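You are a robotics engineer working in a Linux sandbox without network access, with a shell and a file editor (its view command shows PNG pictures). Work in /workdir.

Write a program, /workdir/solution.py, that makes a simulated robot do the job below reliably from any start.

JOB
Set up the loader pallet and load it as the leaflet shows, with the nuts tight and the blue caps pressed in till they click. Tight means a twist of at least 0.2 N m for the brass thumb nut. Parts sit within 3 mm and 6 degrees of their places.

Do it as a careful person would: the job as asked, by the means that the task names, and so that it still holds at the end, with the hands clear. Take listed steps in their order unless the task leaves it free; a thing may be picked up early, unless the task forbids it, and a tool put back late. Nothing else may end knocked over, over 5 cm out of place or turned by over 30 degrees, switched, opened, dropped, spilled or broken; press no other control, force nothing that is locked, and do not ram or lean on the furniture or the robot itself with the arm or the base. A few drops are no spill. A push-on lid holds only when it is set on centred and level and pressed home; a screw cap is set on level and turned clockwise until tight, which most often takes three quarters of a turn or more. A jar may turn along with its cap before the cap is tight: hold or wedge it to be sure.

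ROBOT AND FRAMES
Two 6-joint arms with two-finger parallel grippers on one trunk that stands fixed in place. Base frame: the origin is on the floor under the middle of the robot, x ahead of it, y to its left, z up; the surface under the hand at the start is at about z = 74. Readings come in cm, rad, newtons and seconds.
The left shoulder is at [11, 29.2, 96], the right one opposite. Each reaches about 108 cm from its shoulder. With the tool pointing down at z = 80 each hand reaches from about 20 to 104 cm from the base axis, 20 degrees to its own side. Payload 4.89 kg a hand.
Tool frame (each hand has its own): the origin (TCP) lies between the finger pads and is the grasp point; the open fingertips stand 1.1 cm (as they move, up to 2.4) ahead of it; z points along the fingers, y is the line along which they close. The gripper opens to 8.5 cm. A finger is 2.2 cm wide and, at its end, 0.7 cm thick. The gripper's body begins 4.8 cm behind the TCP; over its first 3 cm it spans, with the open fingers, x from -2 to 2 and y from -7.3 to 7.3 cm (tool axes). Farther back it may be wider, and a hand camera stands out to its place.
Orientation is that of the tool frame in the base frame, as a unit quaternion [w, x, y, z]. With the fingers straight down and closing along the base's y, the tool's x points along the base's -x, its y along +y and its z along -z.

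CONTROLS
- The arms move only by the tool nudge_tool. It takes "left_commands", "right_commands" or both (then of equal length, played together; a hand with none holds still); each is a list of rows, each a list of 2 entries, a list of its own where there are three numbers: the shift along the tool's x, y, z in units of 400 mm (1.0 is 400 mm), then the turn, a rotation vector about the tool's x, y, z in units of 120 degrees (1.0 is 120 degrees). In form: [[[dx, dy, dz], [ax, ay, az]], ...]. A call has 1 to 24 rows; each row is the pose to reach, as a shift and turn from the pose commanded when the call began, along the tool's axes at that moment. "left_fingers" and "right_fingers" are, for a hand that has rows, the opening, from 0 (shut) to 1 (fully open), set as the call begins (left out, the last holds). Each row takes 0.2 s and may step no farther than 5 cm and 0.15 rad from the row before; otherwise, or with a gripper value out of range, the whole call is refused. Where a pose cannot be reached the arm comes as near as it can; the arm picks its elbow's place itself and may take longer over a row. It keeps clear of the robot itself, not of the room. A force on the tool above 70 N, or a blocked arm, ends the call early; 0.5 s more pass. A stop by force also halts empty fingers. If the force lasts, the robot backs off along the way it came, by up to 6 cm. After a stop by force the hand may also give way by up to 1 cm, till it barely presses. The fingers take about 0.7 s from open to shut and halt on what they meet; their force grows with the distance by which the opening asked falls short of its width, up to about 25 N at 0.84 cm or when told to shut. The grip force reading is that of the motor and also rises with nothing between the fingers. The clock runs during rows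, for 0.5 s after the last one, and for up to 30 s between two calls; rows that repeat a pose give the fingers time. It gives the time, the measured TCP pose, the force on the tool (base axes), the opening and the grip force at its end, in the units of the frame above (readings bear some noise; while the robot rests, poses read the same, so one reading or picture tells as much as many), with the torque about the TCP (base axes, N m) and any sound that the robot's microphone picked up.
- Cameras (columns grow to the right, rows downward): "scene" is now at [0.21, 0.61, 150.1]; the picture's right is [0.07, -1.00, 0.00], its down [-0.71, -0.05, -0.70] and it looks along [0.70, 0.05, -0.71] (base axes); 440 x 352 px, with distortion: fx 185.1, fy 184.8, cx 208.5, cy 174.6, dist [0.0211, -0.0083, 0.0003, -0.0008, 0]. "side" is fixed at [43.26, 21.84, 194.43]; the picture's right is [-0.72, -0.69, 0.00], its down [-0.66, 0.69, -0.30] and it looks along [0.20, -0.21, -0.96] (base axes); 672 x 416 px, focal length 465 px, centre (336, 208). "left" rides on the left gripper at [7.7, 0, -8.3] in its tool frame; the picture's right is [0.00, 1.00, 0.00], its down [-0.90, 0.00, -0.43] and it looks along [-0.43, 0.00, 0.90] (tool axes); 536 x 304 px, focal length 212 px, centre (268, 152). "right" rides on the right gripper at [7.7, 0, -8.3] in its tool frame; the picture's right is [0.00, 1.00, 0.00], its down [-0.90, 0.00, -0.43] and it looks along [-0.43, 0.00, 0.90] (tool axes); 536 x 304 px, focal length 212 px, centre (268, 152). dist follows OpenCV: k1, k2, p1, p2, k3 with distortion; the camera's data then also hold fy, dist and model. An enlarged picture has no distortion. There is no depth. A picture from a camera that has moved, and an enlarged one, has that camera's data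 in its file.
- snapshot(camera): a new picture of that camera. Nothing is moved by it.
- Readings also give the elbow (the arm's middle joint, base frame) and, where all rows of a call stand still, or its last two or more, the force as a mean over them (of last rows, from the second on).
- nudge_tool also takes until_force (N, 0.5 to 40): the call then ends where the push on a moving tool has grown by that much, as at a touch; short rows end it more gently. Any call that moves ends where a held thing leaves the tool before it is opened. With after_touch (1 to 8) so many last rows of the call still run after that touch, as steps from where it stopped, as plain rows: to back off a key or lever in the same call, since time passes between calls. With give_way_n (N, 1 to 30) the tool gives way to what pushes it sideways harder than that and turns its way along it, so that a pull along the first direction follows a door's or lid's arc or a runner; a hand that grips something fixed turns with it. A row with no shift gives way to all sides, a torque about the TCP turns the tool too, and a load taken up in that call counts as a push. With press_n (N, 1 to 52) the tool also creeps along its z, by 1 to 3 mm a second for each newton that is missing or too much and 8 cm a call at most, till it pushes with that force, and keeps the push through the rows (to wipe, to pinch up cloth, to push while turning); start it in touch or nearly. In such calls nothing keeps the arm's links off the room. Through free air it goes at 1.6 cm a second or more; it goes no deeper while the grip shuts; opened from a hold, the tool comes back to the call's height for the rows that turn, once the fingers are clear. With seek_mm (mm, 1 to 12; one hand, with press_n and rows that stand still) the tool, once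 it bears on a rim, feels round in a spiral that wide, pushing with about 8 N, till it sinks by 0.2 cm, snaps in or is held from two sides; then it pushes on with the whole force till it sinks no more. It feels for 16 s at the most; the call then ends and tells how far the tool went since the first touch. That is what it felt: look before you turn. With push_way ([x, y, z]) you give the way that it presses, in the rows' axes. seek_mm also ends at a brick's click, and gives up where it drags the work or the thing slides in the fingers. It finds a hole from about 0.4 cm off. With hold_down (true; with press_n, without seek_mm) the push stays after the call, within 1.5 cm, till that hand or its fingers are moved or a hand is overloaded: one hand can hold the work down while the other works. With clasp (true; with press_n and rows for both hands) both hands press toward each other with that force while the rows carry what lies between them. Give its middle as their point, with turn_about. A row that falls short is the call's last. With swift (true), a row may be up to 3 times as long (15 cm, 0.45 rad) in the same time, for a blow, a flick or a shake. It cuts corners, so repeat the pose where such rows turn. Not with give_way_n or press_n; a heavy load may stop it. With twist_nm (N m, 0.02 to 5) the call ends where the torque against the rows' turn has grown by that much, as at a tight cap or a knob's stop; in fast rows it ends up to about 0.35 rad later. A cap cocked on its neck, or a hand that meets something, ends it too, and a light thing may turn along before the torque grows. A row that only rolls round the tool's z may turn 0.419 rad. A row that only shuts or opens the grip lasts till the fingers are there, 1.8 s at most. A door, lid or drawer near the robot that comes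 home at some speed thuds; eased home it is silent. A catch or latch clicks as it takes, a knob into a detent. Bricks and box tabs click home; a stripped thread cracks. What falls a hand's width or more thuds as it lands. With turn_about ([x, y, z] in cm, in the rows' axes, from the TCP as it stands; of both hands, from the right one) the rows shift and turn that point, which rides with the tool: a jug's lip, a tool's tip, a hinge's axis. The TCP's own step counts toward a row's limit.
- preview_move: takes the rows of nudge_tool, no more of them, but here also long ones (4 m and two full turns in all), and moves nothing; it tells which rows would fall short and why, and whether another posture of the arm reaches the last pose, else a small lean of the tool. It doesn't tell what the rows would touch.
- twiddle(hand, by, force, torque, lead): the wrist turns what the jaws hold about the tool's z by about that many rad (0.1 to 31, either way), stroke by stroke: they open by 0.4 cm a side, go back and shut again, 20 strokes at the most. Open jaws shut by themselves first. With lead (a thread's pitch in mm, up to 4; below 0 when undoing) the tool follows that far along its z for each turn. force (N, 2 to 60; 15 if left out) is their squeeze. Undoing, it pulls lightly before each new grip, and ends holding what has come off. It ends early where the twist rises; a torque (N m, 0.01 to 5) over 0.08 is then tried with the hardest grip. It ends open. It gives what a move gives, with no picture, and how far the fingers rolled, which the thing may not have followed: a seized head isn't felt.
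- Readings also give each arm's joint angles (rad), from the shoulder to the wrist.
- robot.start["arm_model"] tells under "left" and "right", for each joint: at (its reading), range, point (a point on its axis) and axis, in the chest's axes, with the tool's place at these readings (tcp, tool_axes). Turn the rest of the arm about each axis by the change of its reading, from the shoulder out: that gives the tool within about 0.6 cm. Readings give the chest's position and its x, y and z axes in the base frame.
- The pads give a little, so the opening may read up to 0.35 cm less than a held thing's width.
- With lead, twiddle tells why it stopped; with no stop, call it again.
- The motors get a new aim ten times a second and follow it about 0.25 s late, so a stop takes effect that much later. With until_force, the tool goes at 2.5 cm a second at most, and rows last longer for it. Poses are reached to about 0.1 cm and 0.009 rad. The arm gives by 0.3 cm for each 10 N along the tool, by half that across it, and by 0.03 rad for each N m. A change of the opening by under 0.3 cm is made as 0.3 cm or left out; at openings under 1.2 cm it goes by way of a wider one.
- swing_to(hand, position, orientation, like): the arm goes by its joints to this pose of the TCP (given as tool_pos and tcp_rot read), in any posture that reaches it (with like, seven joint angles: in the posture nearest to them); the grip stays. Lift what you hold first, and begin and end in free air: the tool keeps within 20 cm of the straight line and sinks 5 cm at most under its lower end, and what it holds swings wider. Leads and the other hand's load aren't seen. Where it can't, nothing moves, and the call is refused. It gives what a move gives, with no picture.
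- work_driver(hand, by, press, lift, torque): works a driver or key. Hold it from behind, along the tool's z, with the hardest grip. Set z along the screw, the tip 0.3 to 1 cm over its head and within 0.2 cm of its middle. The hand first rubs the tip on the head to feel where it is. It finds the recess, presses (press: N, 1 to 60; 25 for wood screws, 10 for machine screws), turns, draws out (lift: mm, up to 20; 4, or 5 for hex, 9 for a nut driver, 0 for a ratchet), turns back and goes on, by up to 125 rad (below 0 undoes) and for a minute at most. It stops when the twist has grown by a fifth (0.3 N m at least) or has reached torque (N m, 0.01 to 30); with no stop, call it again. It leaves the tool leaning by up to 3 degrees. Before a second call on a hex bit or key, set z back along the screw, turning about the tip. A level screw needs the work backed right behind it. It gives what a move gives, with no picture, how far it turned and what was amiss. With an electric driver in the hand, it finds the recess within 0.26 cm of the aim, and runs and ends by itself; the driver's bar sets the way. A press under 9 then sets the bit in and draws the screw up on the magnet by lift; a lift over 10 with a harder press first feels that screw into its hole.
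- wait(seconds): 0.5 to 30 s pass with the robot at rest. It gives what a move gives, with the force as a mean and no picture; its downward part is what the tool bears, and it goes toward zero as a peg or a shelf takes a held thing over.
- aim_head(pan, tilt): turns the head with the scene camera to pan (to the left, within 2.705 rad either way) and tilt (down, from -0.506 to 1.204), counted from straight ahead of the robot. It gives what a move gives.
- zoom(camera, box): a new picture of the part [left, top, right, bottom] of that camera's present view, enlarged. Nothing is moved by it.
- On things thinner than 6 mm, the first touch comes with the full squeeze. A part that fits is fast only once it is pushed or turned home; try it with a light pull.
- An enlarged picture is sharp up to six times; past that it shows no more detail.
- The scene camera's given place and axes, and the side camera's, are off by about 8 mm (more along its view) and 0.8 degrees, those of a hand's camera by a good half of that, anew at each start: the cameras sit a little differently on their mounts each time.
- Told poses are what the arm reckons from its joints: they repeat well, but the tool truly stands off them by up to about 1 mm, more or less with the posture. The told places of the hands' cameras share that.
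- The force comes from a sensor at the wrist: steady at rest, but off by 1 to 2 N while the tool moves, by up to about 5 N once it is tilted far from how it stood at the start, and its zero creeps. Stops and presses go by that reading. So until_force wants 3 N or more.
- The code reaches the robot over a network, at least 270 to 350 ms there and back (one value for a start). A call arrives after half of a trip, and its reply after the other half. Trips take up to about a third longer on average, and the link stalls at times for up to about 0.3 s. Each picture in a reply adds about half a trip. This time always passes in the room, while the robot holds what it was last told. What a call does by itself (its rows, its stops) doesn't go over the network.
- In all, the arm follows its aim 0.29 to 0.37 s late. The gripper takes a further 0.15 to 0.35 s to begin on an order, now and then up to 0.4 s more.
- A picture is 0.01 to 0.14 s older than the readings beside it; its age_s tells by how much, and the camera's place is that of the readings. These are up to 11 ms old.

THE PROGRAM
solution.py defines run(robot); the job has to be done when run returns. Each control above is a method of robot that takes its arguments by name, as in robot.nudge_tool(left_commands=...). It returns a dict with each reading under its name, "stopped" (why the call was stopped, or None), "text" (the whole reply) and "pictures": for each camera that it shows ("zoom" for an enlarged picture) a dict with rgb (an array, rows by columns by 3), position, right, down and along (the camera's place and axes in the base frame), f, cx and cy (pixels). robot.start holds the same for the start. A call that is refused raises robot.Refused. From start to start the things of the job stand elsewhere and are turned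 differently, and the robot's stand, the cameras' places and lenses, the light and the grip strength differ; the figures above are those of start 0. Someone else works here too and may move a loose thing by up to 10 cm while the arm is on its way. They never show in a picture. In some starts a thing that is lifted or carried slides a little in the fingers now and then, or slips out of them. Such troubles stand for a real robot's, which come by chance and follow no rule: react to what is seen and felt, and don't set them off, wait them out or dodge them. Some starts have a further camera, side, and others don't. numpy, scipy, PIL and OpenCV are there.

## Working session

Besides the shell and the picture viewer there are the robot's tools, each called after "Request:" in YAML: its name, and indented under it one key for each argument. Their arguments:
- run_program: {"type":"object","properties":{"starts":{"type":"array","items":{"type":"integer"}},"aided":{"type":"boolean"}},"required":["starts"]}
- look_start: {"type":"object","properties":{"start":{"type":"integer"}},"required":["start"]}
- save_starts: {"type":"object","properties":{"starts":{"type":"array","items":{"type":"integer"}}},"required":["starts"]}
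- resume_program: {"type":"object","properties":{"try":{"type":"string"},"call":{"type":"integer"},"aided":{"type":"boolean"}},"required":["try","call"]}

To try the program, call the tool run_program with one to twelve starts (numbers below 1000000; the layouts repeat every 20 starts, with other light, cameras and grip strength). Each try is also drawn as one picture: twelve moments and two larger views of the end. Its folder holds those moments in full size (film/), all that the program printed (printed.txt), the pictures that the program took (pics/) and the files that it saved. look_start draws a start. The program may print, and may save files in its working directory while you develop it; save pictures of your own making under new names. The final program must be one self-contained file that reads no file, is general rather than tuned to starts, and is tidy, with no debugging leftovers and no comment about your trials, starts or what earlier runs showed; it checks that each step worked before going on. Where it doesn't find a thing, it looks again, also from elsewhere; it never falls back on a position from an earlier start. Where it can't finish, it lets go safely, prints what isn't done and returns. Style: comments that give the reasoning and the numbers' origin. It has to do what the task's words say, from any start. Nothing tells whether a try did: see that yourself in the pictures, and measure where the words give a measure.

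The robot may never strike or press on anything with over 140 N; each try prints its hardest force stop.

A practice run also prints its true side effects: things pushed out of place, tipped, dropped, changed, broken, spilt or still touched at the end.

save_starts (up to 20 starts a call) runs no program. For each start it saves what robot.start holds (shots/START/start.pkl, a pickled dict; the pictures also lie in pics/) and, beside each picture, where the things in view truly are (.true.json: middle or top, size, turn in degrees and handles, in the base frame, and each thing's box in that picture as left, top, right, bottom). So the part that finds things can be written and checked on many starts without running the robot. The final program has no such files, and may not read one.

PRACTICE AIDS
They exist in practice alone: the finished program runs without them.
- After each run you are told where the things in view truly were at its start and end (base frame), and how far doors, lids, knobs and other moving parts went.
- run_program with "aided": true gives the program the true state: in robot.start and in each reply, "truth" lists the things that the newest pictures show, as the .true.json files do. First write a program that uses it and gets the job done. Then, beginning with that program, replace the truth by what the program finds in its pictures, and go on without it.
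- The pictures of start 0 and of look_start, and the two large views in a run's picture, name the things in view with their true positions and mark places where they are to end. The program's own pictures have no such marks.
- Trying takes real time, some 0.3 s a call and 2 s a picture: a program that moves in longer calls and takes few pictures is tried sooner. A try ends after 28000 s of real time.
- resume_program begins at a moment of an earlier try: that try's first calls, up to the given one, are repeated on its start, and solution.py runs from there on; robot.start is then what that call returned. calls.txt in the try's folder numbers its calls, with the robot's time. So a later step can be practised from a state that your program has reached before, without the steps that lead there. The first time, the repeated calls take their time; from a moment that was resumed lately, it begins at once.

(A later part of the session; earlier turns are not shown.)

View /tmp/a.png

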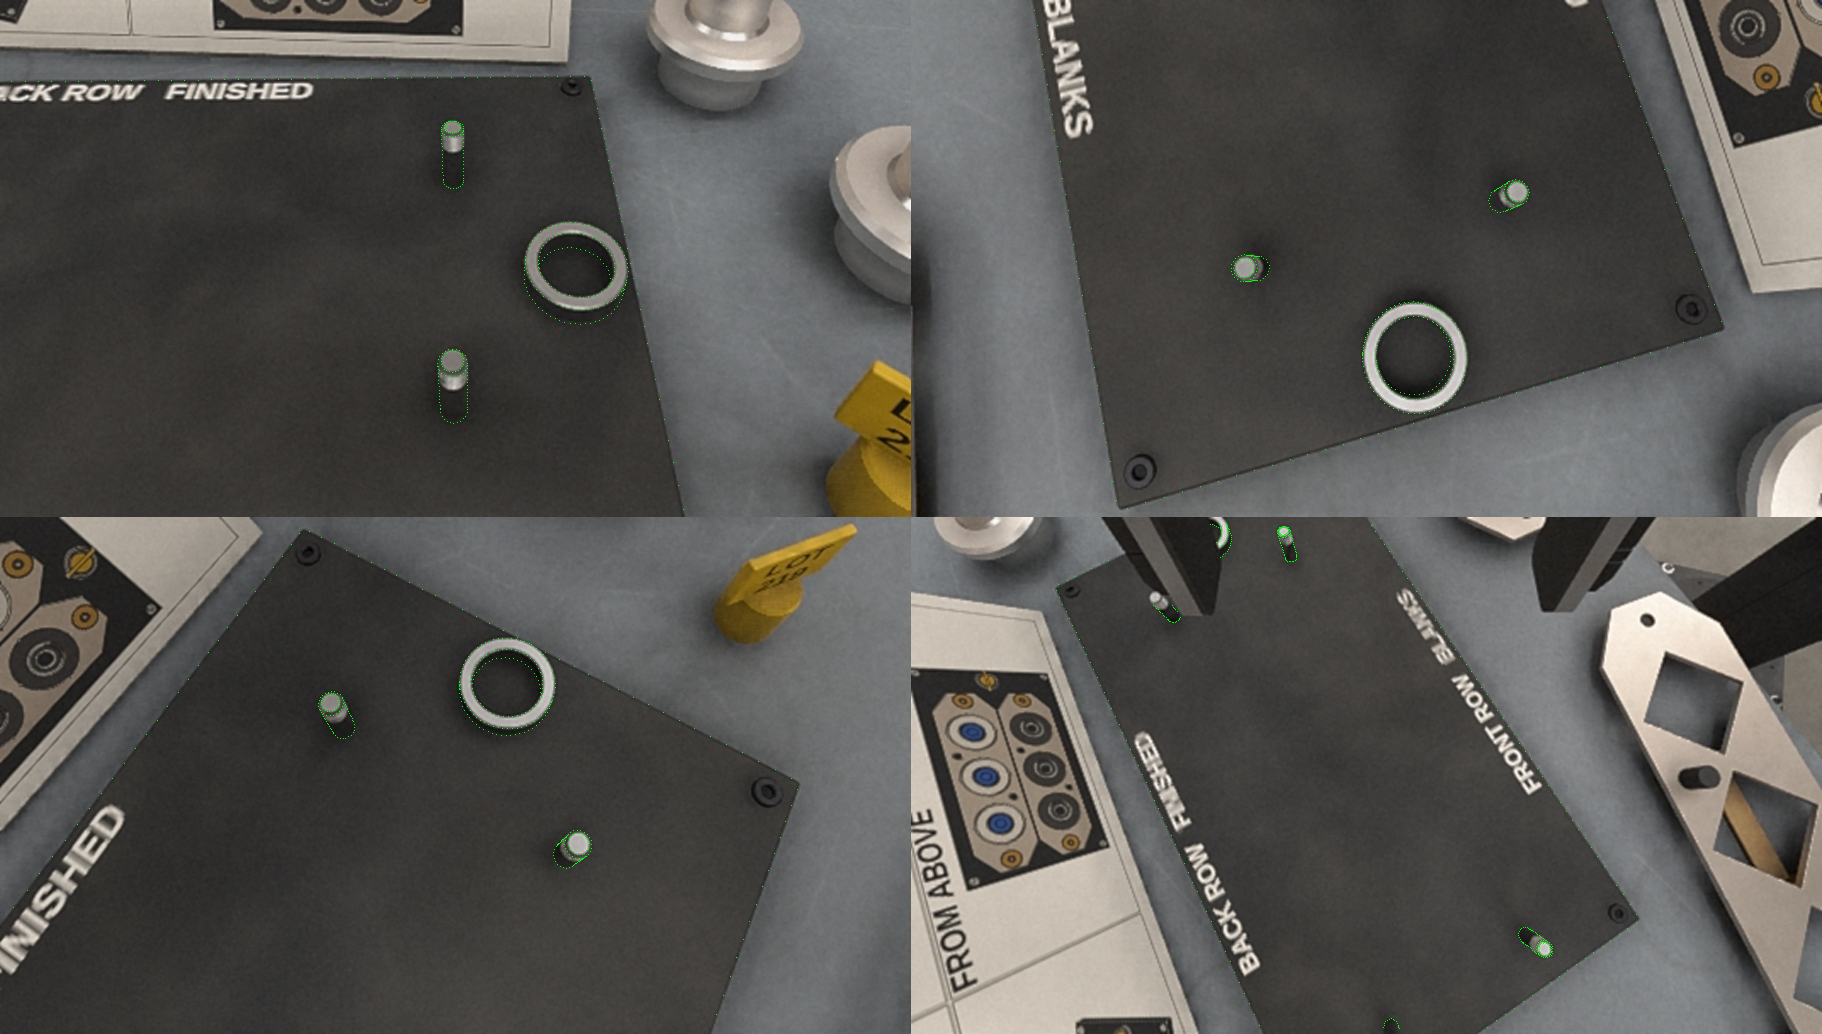

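Request:
run_program:
  starts: [1,2,5,6,7,8,9,11,12,13,16,19]

```text
start 1: the program ran to its end; ended at 94 s after 67 calls; force stops 0; side effects: none; picture: runs/013_start1/film.png
truly, at the start (base frame, cm): plate spacer middle [62.3, 33.5, 74.8], turned 170.0 degrees; plate spacer middle [52.0, 41.7, 74.8], turned 26.0 degrees; plate spacer middle [89.6, 28.3, 74.8], turned 95.0 degrees; plate spacer middle [93.8, 24.5, 74.8], turned 110.0 degrees; pocket plate middle [48.6, 28.1, 75.9], turned 115.0 degrees; pocket plate middle [59.9, -9.1, 76.3], turned -156.0 degrees; cast blank middle [76.2, 19.2, 77.7], turned 132.0 degrees; finished hub middle [85.0, -56.1, 77.6], turned 174.0 degrees; cast blank middle [74.1, 31.2, 77.7], turned -116.0 degrees; finished hub middle [57.9, -34.3, 77.6], turned -32.0 degrees; cast blank middle [73.6, 45.7, 77.7], turned 41.0 degrees; finished hub middle [54.8, -47.2, 77.6], turned -62.0 degrees; yellow lot marker middle [72.0, -29.6, 76.9], turned 76.0 degrees; brass thumb nut middle [81.1, 10.7, 74.8], turned -158.0 degrees; brass thumb nut middle [63.9, 42.5, 74.8], turned 162.0 degrees; brass thumb nut middle [67.0, 22.5, 74.8], turned -101.0 degrees
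truly, at the end (base frame, cm): plate spacer middle [62.3, 33.5, 74.8], turned 170.0 degrees; plate spacer middle [52.0, 41.7, 74.8], turned 26.0 degrees; plate spacer middle [89.6, 28.3, 74.8], turned 95.0 degrees; plate spacer middle [93.8, 24.5, 74.8], turned 110.0 degrees; pocket plate middle [48.6, 28.1, 75.9], turned 115.0 degrees; pocket plate middle [59.9, -9.1, 76.3], turned -156.0 degrees; cast blank middle [76.2, 19.2, 77.7], turned 132.0 degrees; finished hub middle [85.0, -56.1, 77.6], turned 174.0 degrees; cast blank middle [74.1, 31.2, 77.7], turned -116.0 degrees; finished hub middle [57.9, -34.3, 77.6], turned -32.0 degrees; cast blank middle [73.6, 45.7, 77.7], turned 41.0 degrees; finished hub middle [54.8, -47.2, 77.6], turned -62.0 degrees; yellow lot marker middle [72.0, -29.6, 76.9], turned 76.0 degrees; brass thumb nut middle [81.1, 10.7, 74.8], turned -158.0 degrees; brass thumb nut middle [63.9, 42.5, 74.8], turned 162.0 degrees; brass thumb nut middle [67.0, 22.5, 74.8], turned -101.0 degrees

start 2: the program ran to its end; ended at 102 s after 67 calls; force stops 0; side effects: none; picture: runs/013_start2/film.png
truly, at the start (base frame, cm): plate spacer middle [71.0, 46.9, 74.8], turned -72.0 degrees; plate spacer middle [82.4, 14.4, 74.8], turned -22.0 degrees; plate spacer middle [87.1, 14.3, 74.8], turned 136.0 degrees; plate spacer middle [91.1, 23.7, 74.8], turned 89.0 degrees; pocket plate middle [52.8, 14.6, 76.1], turned -94.0 degrees; pocket plate middle [56.4, -27.0, 76.5], turned -85.0 degrees; cast blank middle [80.0, 21.2, 77.7], turned -95.0 degrees; finished hub middle [77.5, -30.0, 77.6], turned -54.0 degrees; cast blank middle [84.2, 48.2, 77.7], turned 42.0 degrees; finished hub middle [96.9, -41.2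, 77.6], turned -148.0 degrees; cast blank middle [70.8, 22.5, 77.7], turned -7.0 degrees; finished hub middle [80.3, -43.3, 77.6], turned 7.0 degrees; yellow lot marker middle [60.2, -48.9, 76.9], turned -1.0 degrees; brass thumb nut middle [51.3, -7.3, 74.8], turned -173.0 degrees; brass thumb nut middle [63.5, 39.2, 74.8], turned 153.0 degrees; brass thumb nut middle [66.2, 33.7, 74.8], turned 61.0 degrees
truly, at the end (base frame, cm): plate spacer middle [71.0, 46.9, 74.8], turned -72.0 degrees; plate spacer middle [82.4, 14.4, 74.8], turned -22.0 degrees; plate spacer middle [87.1, 14.3, 74.8], turned 136.0 degrees; plate spacer middle [91.1, 23.7, 74.8], turned 89.0 degrees; pocket plate middle [52.8, 14.6, 76.1], turned -94.0 degrees; pocket plate middle [56.4, -27.0, 76.5], turned -85.0 degrees; cast blank middle [80.0, 21.2, 77.7], turned -95.0 degrees; finished hub middle [77.5, -30.0, 77.6], turned -54.0 degrees; cast blank middle [84.2, 48.2, 77.7], turned 42.0 degrees; finished hub middle [96.9, -41.2, 77.6], turned -148.0 degrees; cast blank middle [70.8, 22.5, 77.7], turned -7.0 degrees; finished hub middle [80.3, -43.3, 77.6], turned 7.0 degrees; yellow lot marker middle [60.2, -48.9, 76.9], turned -1.0 degrees; brass thumb nut middle [51.3, -7.3, 74.8], turned -173.0 degrees; brass thumb nut middle [63.5, 39.2, 74.8], turned 153.0 degrees; brass thumb nut middle [66.2, 33.7, 74.8], turned 61.0 degrees

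start 5: the program ran to its end; ended at 102 s after 67 calls; force stops 0; side effects: none; picture: runs/013_start5/film.png
truly, at the start (base frame, cm): plate spacer middle [77.7, 40.1, 74.8], turned -93.0 degrees; plate spacer middle [69.3, 24.9, 74.8], turned -111.0 degrees; plate spacer middle [90.6, 24.7, 74.8], turned 31.0 degrees; plate spacer middle [70.0, 34.8, 74.8], turned -122.0 degrees; pocket plate middle [60.5, 23.7, 76.5], turned -87.0 degrees; pocket plate middle [63.3, -12.8, 76.5], turned 99.0 degrees; cast blank middle [77.9, 24.2, 77.7], turned 86.0 degrees; finished hub middle [87.9, -32.1, 77.6], turned -23.0 degrees; cast blank middle [84.8, 36.3, 77.7], turned -81.0 degrees; finished hub middle [103.5, -37.8, 77.6], turned 164.0 degrees; cast blank middle [92.0, 17.0, 77.7], turned 10.0 degrees; finished hub middle [82.2, -48.1, 77.6], turned 153.0 degrees; yellow lot marker middle [82.8, -24.1, 76.9], turned 21.0 degrees; brass thumb nut middle [97.6, 37.4, 74.8], turned -72.0 degrees; brass thumb nut middle [101.6, 24.3, 74.8], turned 123.0 degrees; brass thumb nut middle [84.0, 48.4, 74.8], turned 94.0 degrees
truly, at the end (base frame, cm): plate spacer middle [77.7, 40.1, 74.8], turned -93.0 degrees; plate spacer middle [69.3, 24.9, 74.8], turned -111.0 degrees; plate spacer middle [90.6, 24.7, 74.8], turned 31.0 degrees; plate spacer middle [70.0, 34.8, 74.8], turned -122.0 degrees; pocket plate middle [60.5, 23.7, 76.5], turned -87.0 degrees; pocket plate middle [63.3, -12.8, 76.5], turned 99.0 degrees; cast blank middle [77.9, 24.2, 77.7], turned 86.0 degrees; finished hub middle [87.9, -32.1, 77.6], turned -23.0 degrees; cast blank middle [84.8, 36.3, 77.7], turned -81.0 degrees; finished hub middle [103.5, -37.8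, 77.6], turned 164.0 degrees; cast blank middle [92.0, 17.0, 77.7], turned 10.0 degrees; finished hub middle [82.2, -48.1, 77.6], turned 153.0 degrees; yellow lot marker middle [82.8, -24.1, 76.9], turned 21.0 degrees; brass thumb nut middle [97.6, 37.4, 74.8], turned -72.0 degrees; brass thumb nut middle [101.6, 24.3, 74.8], turned 123.0 degrees; brass thumb nut middle [84.0, 48.4, 74.8], turned 94.0 degrees

start 6: the program ran to its end; ended at 100 s after 67 calls; force stops 0; side effects: none; picture: runs/013_start6/film.png
truly, at the start (base frame, cm): plate spacer middle [73.3, 51.1, 74.8], turned -91.0 degrees; plate spacer middle [86.2, 19.1, 74.8], turned 50.0 degrees; plate spacer middle [68.1, 34.0, 74.8], turned -77.0 degrees; plate spacer middle [93.2, 24.2, 74.8], turned -18.0 degrees; pocket plate middle [58.6, 12.2, 76.5], turned -86.0 degrees; pocket plate middle [60.6, -20.9, 76.5], turned -94.0 degrees; cast blank middle [80.0, 37.1, 77.7], turned -107.0 degrees; finished hub middle [86.9, -31.0, 77.6], turned 2.0 degrees; cast blank middle [60.7, 36.2, 77.7], turned 111.0 degrees; finished hub middle [73.5, -31.3, 77.6], turned -73.0 degrees; cast blank middle [90.6, 36.3, 77.7], turned 32.0 degrees; finished hub middle [75.9, -56.6, 77.6], turned 26.0 degrees; yellow lot marker middle [66.7, -43.6, 76.9], turned -80.0 degrees; brass thumb nut middle [80.7, 19.6, 74.8], turned -97.0 degrees; brass thumb nut middle [73.7, 27.1, 74.8], turned 36.0 degrees; brass thumb nut middle [83.0, 27.2, 74.8], turned 58.0 degrees
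truly, at the end (base frame, cm): plate spacer middle [73.3, 51.1, 74.8], turned -91.0 degrees; plate spacer middle [86.2, 19.1, 74.8], turned 50.0 degrees; plate spacer middle [68.1, 34.0, 74.8], turned -77.0 degrees; plate spacer middle [93.2, 24.2, 74.8], turned -18.0 degrees; pocket plate middle [58.6, 12.2, 76.5], turned -86.0 degrees; pocket plate middle [60.6, -20.9, 76.5], turned -94.0 degrees; cast blank middle [80.0, 37.1, 77.7], turned -107.0 degrees; finished hub middle [86.9, -31.0, 77.6], turned 2.0 degrees; cast blank middle [60.7, 36.2, 77.7], turned 111.0 degrees; finished hub middle [73.5, -31.3, 77.6], turned -73.0 degrees; cast blank middle [90.6, 36.3, 77.7], turned 32.0 degrees; finished hub middle [75.9, -56.6, 77.6], turned 26.0 degrees; yellow lot marker middle [66.7, -43.6, 76.9], turned -80.0 degrees; brass thumb nut middle [80.7, 19.6, 74.8], turned -97.0 degrees; brass thumb nut middle [73.7, 27.1, 74.8], turned 36.0 degrees; brass thumb nut middle [83.0, 27.2, 74.8], turned 58.0 degrees

start 7: the program ran to its end; ended at 97 s after 67 calls; force stops 0; side effects: none; picture: runs/013_start7/film.png
truly, at the start (base frame, cm): plate spacer middle [89.5, 13.2, 74.8], turned 84.0 degrees; plate spacer middle [52.3, -12.9, 74.8], turned -40.0 degrees; plate spacer middle [89.5, 20.7, 74.8], turned 43.0 degrees; plate spacer middle [48.2, 25.8, 74.8], turned 159.0 degrees; pocket plate middle [49.0, 17.6, 76.6], turned 118.0 degrees; pocket plate middle [50.5, -32.3, 76.5], turned 102.0 degrees; cast blank middle [79.4, 34.4, 77.7], turned -173.0 degrees; finished hub middle [85.2, -45.3, 77.6], turned -31.0 degrees; cast blank middle [69.2, 18.2, 77.7], turned 19.0 degrees; finished hub middle [65.5, -56.0, 77.6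], turned -107.0 degrees; cast blank middle [65.0, 35.9, 77.7], turned -178.0 degrees; finished hub middle [80.2, -59.8, 77.6], turned -73.0 degrees; yellow lot marker middle [71.1, -45.3, 76.9], turned 177.0 degrees; brass thumb nut middle [86.4, 3.1, 74.8], turned 131.0 degrees; brass thumb nut middle [59.9, 28.7, 74.8], turned 148.0 degrees; brass thumb nut middle [77.4, 12.0, 74.8], turned -78.0 degrees
truly, at the end (base frame, cm): plate spacer middle [89.5, 13.2, 74.8], turned 84.0 degrees; plate spacer middle [52.3, -12.9, 74.8], turned -40.0 degrees; plate spacer middle [89.5, 20.7, 74.8], turned 43.0 degrees; plate spacer middle [48.2, 25.8, 74.8], turned 159.0 degrees; pocket plate middle [49.0, 17.6, 76.6], turned 118.0 degrees; pocket plate middle [50.5, -32.3, 76.5], turned 102.0 degrees; cast blank middle [79.4, 34.4, 77.7], turned -173.0 degrees; finished hub middle [85.2, -45.3, 77.6], turned -31.0 degrees; cast blank middle [69.2, 18.2, 77.7], turned 19.0 degrees; finished hub middle [65.5, -56.0, 77.6], turned -107.0 degrees; cast blank middle [65.0, 35.9, 77.7], turned -178.0 degrees; finished hub middle [80.2, -59.8, 77.6], turned -73.0 degrees; yellow lot marker middle [71.1, -45.3, 76.9], turned 177.0 degrees; brass thumb nut middle [86.4, 3.1, 74.8], turned 131.0 degrees; brass thumb nut middle [59.9, 28.7, 74.8], turned 148.0 degrees; brass thumb nut middle [77.4, 12.0, 74.8], turned -78.0 degrees

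start 8: the program ran to its end; ended at 103 s after 67 calls; force stops 0; side effects: none; picture: runs/013_start8/film.png
truly, at the start (base frame, cm): plate spacer middle [93.7, -4.2, 74.8], turned -137.0 degrees; plate spacer middle [82.0, 40.9, 74.8], turned 76.0 degrees; plate spacer middle [86.7, 42.2, 74.8], turned -10.0 degrees; plate spacer middle [90.8, 38.4, 74.8], turned 160.0 degrees; pocket plate middle [63.4, 22.0, 76.0], turned -82.0 degrees; pocket plate middle [64.7, -19.3, 76.5], turned 46.0 degrees; cast blank middle [90.3, 10.2, 77.7], turned 107.0 degrees; finished hub middle [85.7, -32.1, 77.6], turned 22.0 degrees; cast blank middle [93.1, 23.7, 77.7], turned 46.0 degrees; finished hub middle [89.8, -43.9, 77.6], turned 124.0 degrees; cast blank middle [79.0, 12.9, 77.7], turned -106.0 degrees; finished hub middle [80.8, -61.0, 77.6], turned -50.0 degrees; yellow lot marker middle [94.5, -54.4, 76.9], turned 159.0 degrees; brass thumb nut middle [81.0, 36.4, 74.8], turned 33.0 degrees; brass thumb nut middle [54.0, -7.1, 74.8], turned 115.0 degrees; brass thumb nut middle [82.1, 22.7, 74.8], turned -159.0 degrees
truly, at the end (base frame, cm): plate spacer middle [93.7, -4.2, 74.8], turned -137.0 degrees; plate spacer middle [82.0, 40.9, 74.8], turned 76.0 degrees; plate spacer middle [86.7, 42.2, 74.8], turned -10.0 degrees; plate spacer middle [90.8, 38.4, 74.8], turned 160.0 degrees; pocket plate middle [63.4, 22.0, 76.0], turned -82.0 degrees; pocket plate middle [64.7, -19.3, 76.5], turned 46.0 degrees; cast blank middle [90.3, 10.2, 77.7], turned 107.0 degrees; finished hub middle [85.7, -32.1, 77.6], turned 22.0 degrees; cast blank middle [93.1, 23.7, 77.7], turned 46.0 degrees; finished hub middle [89.8, -43.9, 77.6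], turned 124.0 degrees; cast blank middle [79.0, 12.9, 77.7], turned -106.0 degrees; finished hub middle [80.8, -61.0, 77.6], turned -50.0 degrees; yellow lot marker middle [94.5, -54.4, 76.9], turned 159.0 degrees; brass thumb nut middle [81.0, 36.4, 74.8], turned 33.0 degrees; brass thumb nut middle [54.0, -7.1, 74.8], turned 115.0 degrees; brass thumb nut middle [82.1, 22.7, 74.8], turned -159.0 degrees

start 9: the program ran to its end; ended at 100 s after 67 calls; force stops 0; side effects: none; picture: runs/013_start9/film.png
truly, at the start (base frame, cm): plate spacer middle [38.9, -6.8, 74.8], turned 0.0 degrees; plate spacer middle [59.5, 11.8, 74.8], turned 93.0 degrees; plate spacer middle [41.9, 39.3, 74.8], turned 163.0 degrees; plate spacer middle [51.8, 31.2, 74.8], turned 55.0 degrees; pocket plate middle [44.1, 12.1, 76.4], turned -83.0 degrees; pocket plate middle [46.5, -21.0, 76.5], turned 89.0 degrees; cast blank middle [68.6, 12.8, 77.7], turned 88.0 degrees; finished hub middle [71.0, -32.2, 77.6], turned 34.0 degrees; cast blank middle [55.7, 23.2, 77.7], turned 83.0 degrees; finished hub middle [60.3, -47.2, 77.6], turned 15.0 degrees; cast blank middle [66.0, 41.1, 77.7], turned 172.0 degrees; finished hub middle [54.5, -65.4, 77.6], turned 12.0 degrees; yellow lot marker middle [38.5, -40.0, 76.9], turned -6.0 degrees; brass thumb nut middle [53.5, 14.1, 74.8], turned 140.0 degrees; brass thumb nut middle [74.3, 4.4, 74.8], turned -81.0 degrees; brass thumb nut middle [78.5, 20.7, 74.8], turned 125.0 degrees
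truly, at the end (base frame, cm): plate spacer middle [38.9, -6.8, 74.8], turned 0.0 degrees; plate spacer middle [59.5, 11.8, 74.8], turned 93.0 degrees; plate spacer middle [41.9, 39.3, 74.8], turned 163.0 degrees; plate spacer middle [51.8, 31.2, 74.8], turned 55.0 degrees; pocket plate middle [44.1, 12.1, 76.4], turned -83.0 degrees; pocket plate middle [46.5, -21.0, 76.5], turned 89.0 degrees; cast blank middle [68.6, 12.8, 77.7], turned 88.0 degrees; finished hub middle [71.0, -32.2, 77.6], turned 34.0 degrees; cast blank middle [55.7, 23.2, 77.7], turned 83.0 degrees; finished hub middle [60.3, -47.2, 77.6], turned 15.0 degrees; cast blank middle [66.0, 41.1, 77.7], turned 172.0 degrees; finished hub middle [54.5, -65.4, 77.6], turned 12.0 degrees; yellow lot marker middle [38.5, -40.0, 76.9], turned -6.0 degrees; brass thumb nut middle [53.5, 14.1, 74.8], turned 140.0 degrees; brass thumb nut middle [74.3, 4.4, 74.8], turned -81.0 degrees; brass thumb nut middle [78.5, 20.7, 74.8], turned 125.0 degrees

start 11: the program ran to its end; ended at 103 s after 67 calls; force stops 0; side effects: none; picture: runs/013_start11/film.png
truly, at the start (base frame, cm): plate spacer middle [43.8, -1.1, 74.8], turned -97.0 degrees; plate spacer middle [75.4, 18.4, 74.8], turned -8.0 degrees; plate spacer middle [71.4, 20.0, 74.8], turned -34.0 degrees; plate spacer middle [63.9, 40.3, 74.8], turned -134.0 degrees; pocket plate middle [45.5, 24.9, 76.0], turned 108.0 degrees; pocket plate middle [52.8, -9.5, 76.3], turned -177.0 degrees; cast blank middle [78.9, 31.3, 77.7], turned 1.0 degrees; finished hub middle [67.5, -27.0, 77.6], turned -144.0 degrees; cast blank middle [69.7, 27.3, 77.7], turned -80.0 degrees; finished hub middle [45.7, -39.9, 77.6],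 turned -56.0 degrees; cast blank middle [73.0, 45.4, 77.7], turned 135.0 degrees; finished hub middle [63.4, -38.7, 77.6], turned -82.0 degrees; yellow lot marker middle [78.6, -43.3, 76.9], turned -128.0 degrees; brass thumb nut middle [76.5, 8.3, 74.8], turned 146.0 degrees; brass thumb nut middle [49.6, 5.2, 74.8], turned -59.0 degrees; brass thumb nut middle [57.7, 46.0, 74.8], turned -154.0 degrees
truly, at the end (base frame, cm): plate spacer middle [43.8, -1.1, 74.8], turned -97.0 degrees; plate spacer middle [75.4, 18.4, 74.8], turned -8.0 degrees; plate spacer middle [71.4, 20.0, 74.8], turned -34.0 degrees; plate spacer middle [63.9, 40.3, 74.8], turned -134.0 degrees; pocket plate middle [45.5, 24.9, 76.0], turned 108.0 degrees; pocket plate middle [52.8, -9.5, 76.3], turned -177.0 degrees; cast blank middle [78.9, 31.3, 77.7], turned 1.0 degrees; finished hub middle [67.5, -27.0, 77.6], turned -144.0 degrees; cast blank middle [69.7, 27.3, 77.7], turned -80.0 degrees; finished hub middle [45.7, -39.9, 77.6], turned -56.0 degrees; cast blank middle [73.0, 45.4, 77.7], turned 135.0 degrees; finished hub middle [63.4, -38.7, 77.6], turned -82.0 degrees; yellow lot marker middle [78.6, -43.3, 76.9], turned -128.0 degrees; brass thumb nut middle [76.5, 8.3, 74.8], turned 146.0 degrees; brass thumb nut middle [49.6, 5.2, 74.8], turned -59.0 degrees; brass thumb nut middle [57.7, 46.0, 74.8], turned -154.0 degrees

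start 12: the program ran to its end; ended at 103 s after 67 calls; force stops 0; side effects: none; picture: runs/013_start12/film.png
truly, at the start (base frame, cm): plate spacer middle [65.3, 17.9, 74.8], turned -74.0 degrees; plate spacer middle [55.5, -5.6, 74.8], turned 172.0 degrees; plate spacer middle [84.9, 0.2, 74.8], turned -132.0 degrees; plate spacer middle [65.4, 34.8, 74.8], turned -94.0 degrees; pocket plate middle [56.0, 26.9, 76.0], turned -91.0 degrees; pocket plate middle [49.0, -29.4, 76.5], turned -74.0 degrees; cast blank middle [80.2, 12.9, 77.7], turned -46.0 degrees; finished hub middle [78.1, -51.6, 77.6], turned 72.0 degrees; cast blank middle [68.9, 10.5, 77.7], turned 166.0 degrees; finished hub middle [68.5, -38.9, 77.6], turned 172.0 degrees; cast blank middle [77.5, 46.3, 77.7], turned 111.0 degrees; finished hub middle [82.7, -62.8, 77.6], turned -9.0 degrees; yellow lot marker middle [85.6, -32.5, 76.9], turned 100.0 degrees; brass thumb nut middle [50.7, -7.1, 74.8], turned 167.0 degrees; brass thumb nut middle [83.7, 25.0, 74.8], turned 93.0 degrees; brass thumb nut middle [73.8, 24.7, 74.8], turned -147.0 degrees
truly, at the end (base frame, cm): plate spacer middle [65.3, 17.9, 74.8], turned -74.0 degrees; plate spacer middle [55.5, -5.6, 74.8], turned 172.0 degrees; plate spacer middle [84.9, 0.2, 74.8], turned -132.0 degrees; plate spacer middle [65.4, 34.8, 74.8], turned -94.0 degrees; pocket plate middle [56.0, 26.9, 76.0], turned -91.0 degrees; pocket plate middle [49.0, -29.4, 76.5], turned -74.0 degrees; cast blank middle [80.2, 12.9, 77.7], turned -46.0 degrees; finished hub middle [78.1, -51.6, 77.6], turned 72.0 degrees; cast blank middle [68.9, 10.5, 77.7], turned 166.0 degrees; finished hub middle [68.5, -38.9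, 77.6], turned 172.0 degrees; cast blank middle [77.5, 46.3, 77.7], turned 111.0 degrees; finished hub middle [82.7, -62.8, 77.6], turned -9.0 degrees; yellow lot marker middle [85.6, -32.5, 76.9], turned 100.0 degrees; brass thumb nut middle [50.7, -7.1, 74.8], turned 167.0 degrees; brass thumb nut middle [83.7, 25.0, 74.8], turned 93.0 degrees; brass thumb nut middle [73.8, 24.7, 74.8], turned -147.0 degrees

start 13: the program ran to its end; ended at 100 s after 67 calls; force stops 0; side effects: none; picture: runs/013_start13/film.png
truly, at the start (base frame, cm): plate spacer middle [79.7, 50.7, 74.8], turned -75.0 degrees; plate spacer middle [52.8, 40.7, 74.8], turned -146.0 degrees; plate spacer middle [89.9, 23.0, 74.8], turned 55.0 degrees; plate spacer middle [93.3, 34.7, 74.8], turned -29.0 degrees; pocket plate middle [50.9, 19.5, 76.5], turned -93.0 degrees; pocket plate middle [51.3, -14.5, 76.5], turned 74.0 degrees; cast blank middle [75.6, 20.5, 77.7], turned -148.0 degrees; finished hub middle [81.7, -24.5, 77.6], turned -79.0 degrees; cast blank middle [78.1, 32.1, 77.7], turned -166.0 degrees; finished hub middle [68.2, -28.8, 77.6], turned -91.0 degrees; cast blank middle [64.3, 49.7, 77.7], turned -29.0 degrees; finished hub middle [71.2, -57.3, 77.6], turned 18.0 degrees; yellow lot marker middle [78.2, -34.6, 76.9], turned 72.0 degrees; brass thumb nut middle [61.8, 21.9, 74.8], turned -99.0 degrees; brass thumb nut middle [48.0, 39.5, 74.8], turned 77.0 degrees; brass thumb nut middle [69.5, 34.8, 74.8], turned 68.0 degrees
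truly, at the end (base frame, cm): plate spacer middle [79.7, 50.7, 74.8], turned -75.0 degrees; plate spacer middle [52.8, 40.7, 74.8], turned -146.0 degrees; plate spacer middle [89.9, 23.0, 74.8], turned 55.0 degrees; plate spacer middle [93.3, 34.7, 74.8], turned -29.0 degrees; pocket plate middle [50.9, 19.5, 76.5], turned -93.0 degrees; pocket plate middle [51.3, -14.5, 76.5], turned 74.0 degrees; cast blank middle [75.6, 20.5, 77.7], turned -148.0 degrees; finished hub middle [81.7, -24.5, 77.6], turned -79.0 degrees; cast blank middle [78.1, 32.1, 77.7], turned -166.0 degrees; finished hub middle [68.2, -28.8, 77.6], turned -91.0 degrees; cast blank middle [64.3, 49.7, 77.7], turned -29.0 degrees; finished hub middle [71.2, -57.3, 77.6], turned 18.0 degrees; yellow lot marker middle [78.2, -34.6, 76.9], turned 72.0 degrees; brass thumb nut middle [61.8, 21.9, 74.8], turned -99.0 degrees; brass thumb nut middle [48.0, 39.5, 74.8], turned 77.0 degrees; brass thumb nut middle [69.5, 34.8, 74.8], turned 68.0 degrees

start 16: the program ran to its end; ended at 97 s after 67 calls; force stops 0; side effects: none; picture: runs/013_start16/film.png
truly, at the start (base frame, cm): plate spacer middle [59.2, 9.8, 74.8], turned 72.0 degrees; plate spacer middle [69.7, 30.6, 74.8], turned 162.0 degrees; plate spacer middle [46.0, -10.4, 74.8], turned 32.0 degrees; plate spacer middle [62.3, 3.9, 74.8], turned 177.0 degrees; pocket plate middle [37.8, 9.7, 76.3], turned -86.0 degrees; pocket plate middle [56.6, -19.4, 76.3], turned 174.0 degrees; cast blank middle [72.1, -2.8, 77.7], turned 91.0 degrees; finished hub middle [70.8, -39.6, 77.6], turned -102.0 degrees; cast blank middle [60.7, 40.7, 77.7], turned 40.0 degrees; finished hub middle [64.3, -50.8, 77.6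], turned 7.0 degrees; cast blank middle [52.3, 9.0, 77.7], turned 177.0 degrees; finished hub middle [52.7, -71.5, 77.6], turned -8.0 degrees; yellow lot marker middle [55.0, -39.5, 76.9], turned 172.0 degrees; brass thumb nut middle [52.6, 29.5, 74.8], turned -117.0 degrees; brass thumb nut middle [49.1, 19.8, 74.8], turned 98.0 degrees; brass thumb nut middle [78.2, 12.1, 74.8], turned 170.0 degrees
truly, at the end (base frame, cm): plate spacer middle [59.2, 9.8, 74.8], turned 72.0 degrees; plate spacer middle [69.7, 30.6, 74.8], turned 162.0 degrees; plate spacer middle [46.0, -10.4, 74.8], turned 32.0 degrees; plate spacer middle [62.3, 3.9, 74.8], turned 177.0 degrees; pocket plate middle [37.8, 9.7, 76.3], turned -86.0 degrees; pocket plate middle [56.6, -19.4, 76.3], turned 174.0 degrees; cast blank middle [72.1, -2.8, 77.7], turned 91.0 degrees; finished hub middle [70.8, -39.6, 77.6], turned -102.0 degrees; cast blank middle [60.7, 40.7, 77.7], turned 40.0 degrees; finished hub middle [64.3, -50.8, 77.6], turned 7.0 degrees; cast blank middle [52.3, 9.0, 77.7], turned 177.0 degrees; finished hub middle [52.7, -71.5, 77.6], turned -8.0 degrees; yellow lot marker middle [55.0, -39.5, 76.9], turned 172.0 degrees; brass thumb nut middle [52.6, 29.5, 74.8], turned -117.0 degrees; brass thumb nut middle [49.1, 19.8, 74.8], turned 98.0 degrees; brass thumb nut middle [78.2, 12.1, 74.8], turned 170.0 degrees

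start 19: the program ran to its end; ended at 99 s after 67 calls; force stops 0; side effects: none; picture: runs/013_start19/film.png
truly, at the start (base frame, cm): plate spacer middle [49.1, 38.2, 74.8], turned -111.0 degrees; plate spacer middle [77.1, -10.8, 74.8], turned -104.0 degrees; plate spacer middle [63.6, 34.9, 74.8], turned -77.0 degrees; plate spacer middle [61.5, 49.8, 74.8], turned 84.0 degrees; pocket plate middle [45.7, 14.5, 76.5], turned -106.0 degrees; pocket plate middle [45.9, -19.3, 76.5], turned -90.0 degrees; cast blank middle [72.2, 18.8, 77.7], turned 88.0 degrees; finished hub middle [55.8, -27.6, 77.6], turned 79.0 degrees; cast blank middle [84.5, 29.6, 77.7], turned -50.0 degrees; finished hub middle [65.1, -30.0, 77.6], turned -90.0 degrees; cast blank middle [69.1, 43.5, 77.7], turned 34.0 degrees; finished hub middle [62.1, -44.4, 77.6], turned -109.0 degrees; yellow lot marker middle [87.0, -37.8, 76.9], turned -51.0 degrees; brass thumb nut middle [65.2, 16.4, 74.8], turned 58.0 degrees; brass thumb nut middle [80.2, 2.9, 74.8], turned 12.0 degrees; brass thumb nut middle [64.2, 25.7, 74.8], turned -85.0 degrees
truly, at the end (base frame, cm): plate spacer middle [49.1, 38.2, 74.8], turned -111.0 degrees; plate spacer middle [77.1, -10.8, 74.8], turned -104.0 degrees; plate spacer middle [63.6, 34.9, 74.8], turned -77.0 degrees; plate spacer middle [61.5, 49.8, 74.8], turned 84.0 degrees; pocket plate middle [45.7, 14.5, 76.5], turned -106.0 degrees; pocket plate middle [45.9, -19.3, 76.5], turned -90.0 degrees; cast blank middle [72.2, 18.8, 77.7], turned 88.0 degrees; finished hub middle [55.8, -27.6, 77.6], turned 79.0 degrees; cast blank middle [84.5, 29.6, 77.7], turned -50.0 degrees; finished hub middle [65.1, -30.0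, 77.6], turned -90.0 degrees; cast blank middle [69.1, 43.5, 77.7], turned 34.0 degrees; finished hub middle [62.1, -44.4, 77.6], turned -109.0 degrees; yellow lot marker middle [87.0, -37.8, 76.9], turned -51.0 degrees; brass thumb nut middle [65.2, 16.4, 74.8], turned 58.0 degrees; brass thumb nut middle [80.2, 2.9, 74.8], turned 12.0 degrees; brass thumb nut middle [64.2, 25.7, 74.8], turned -85.0 degrees
```

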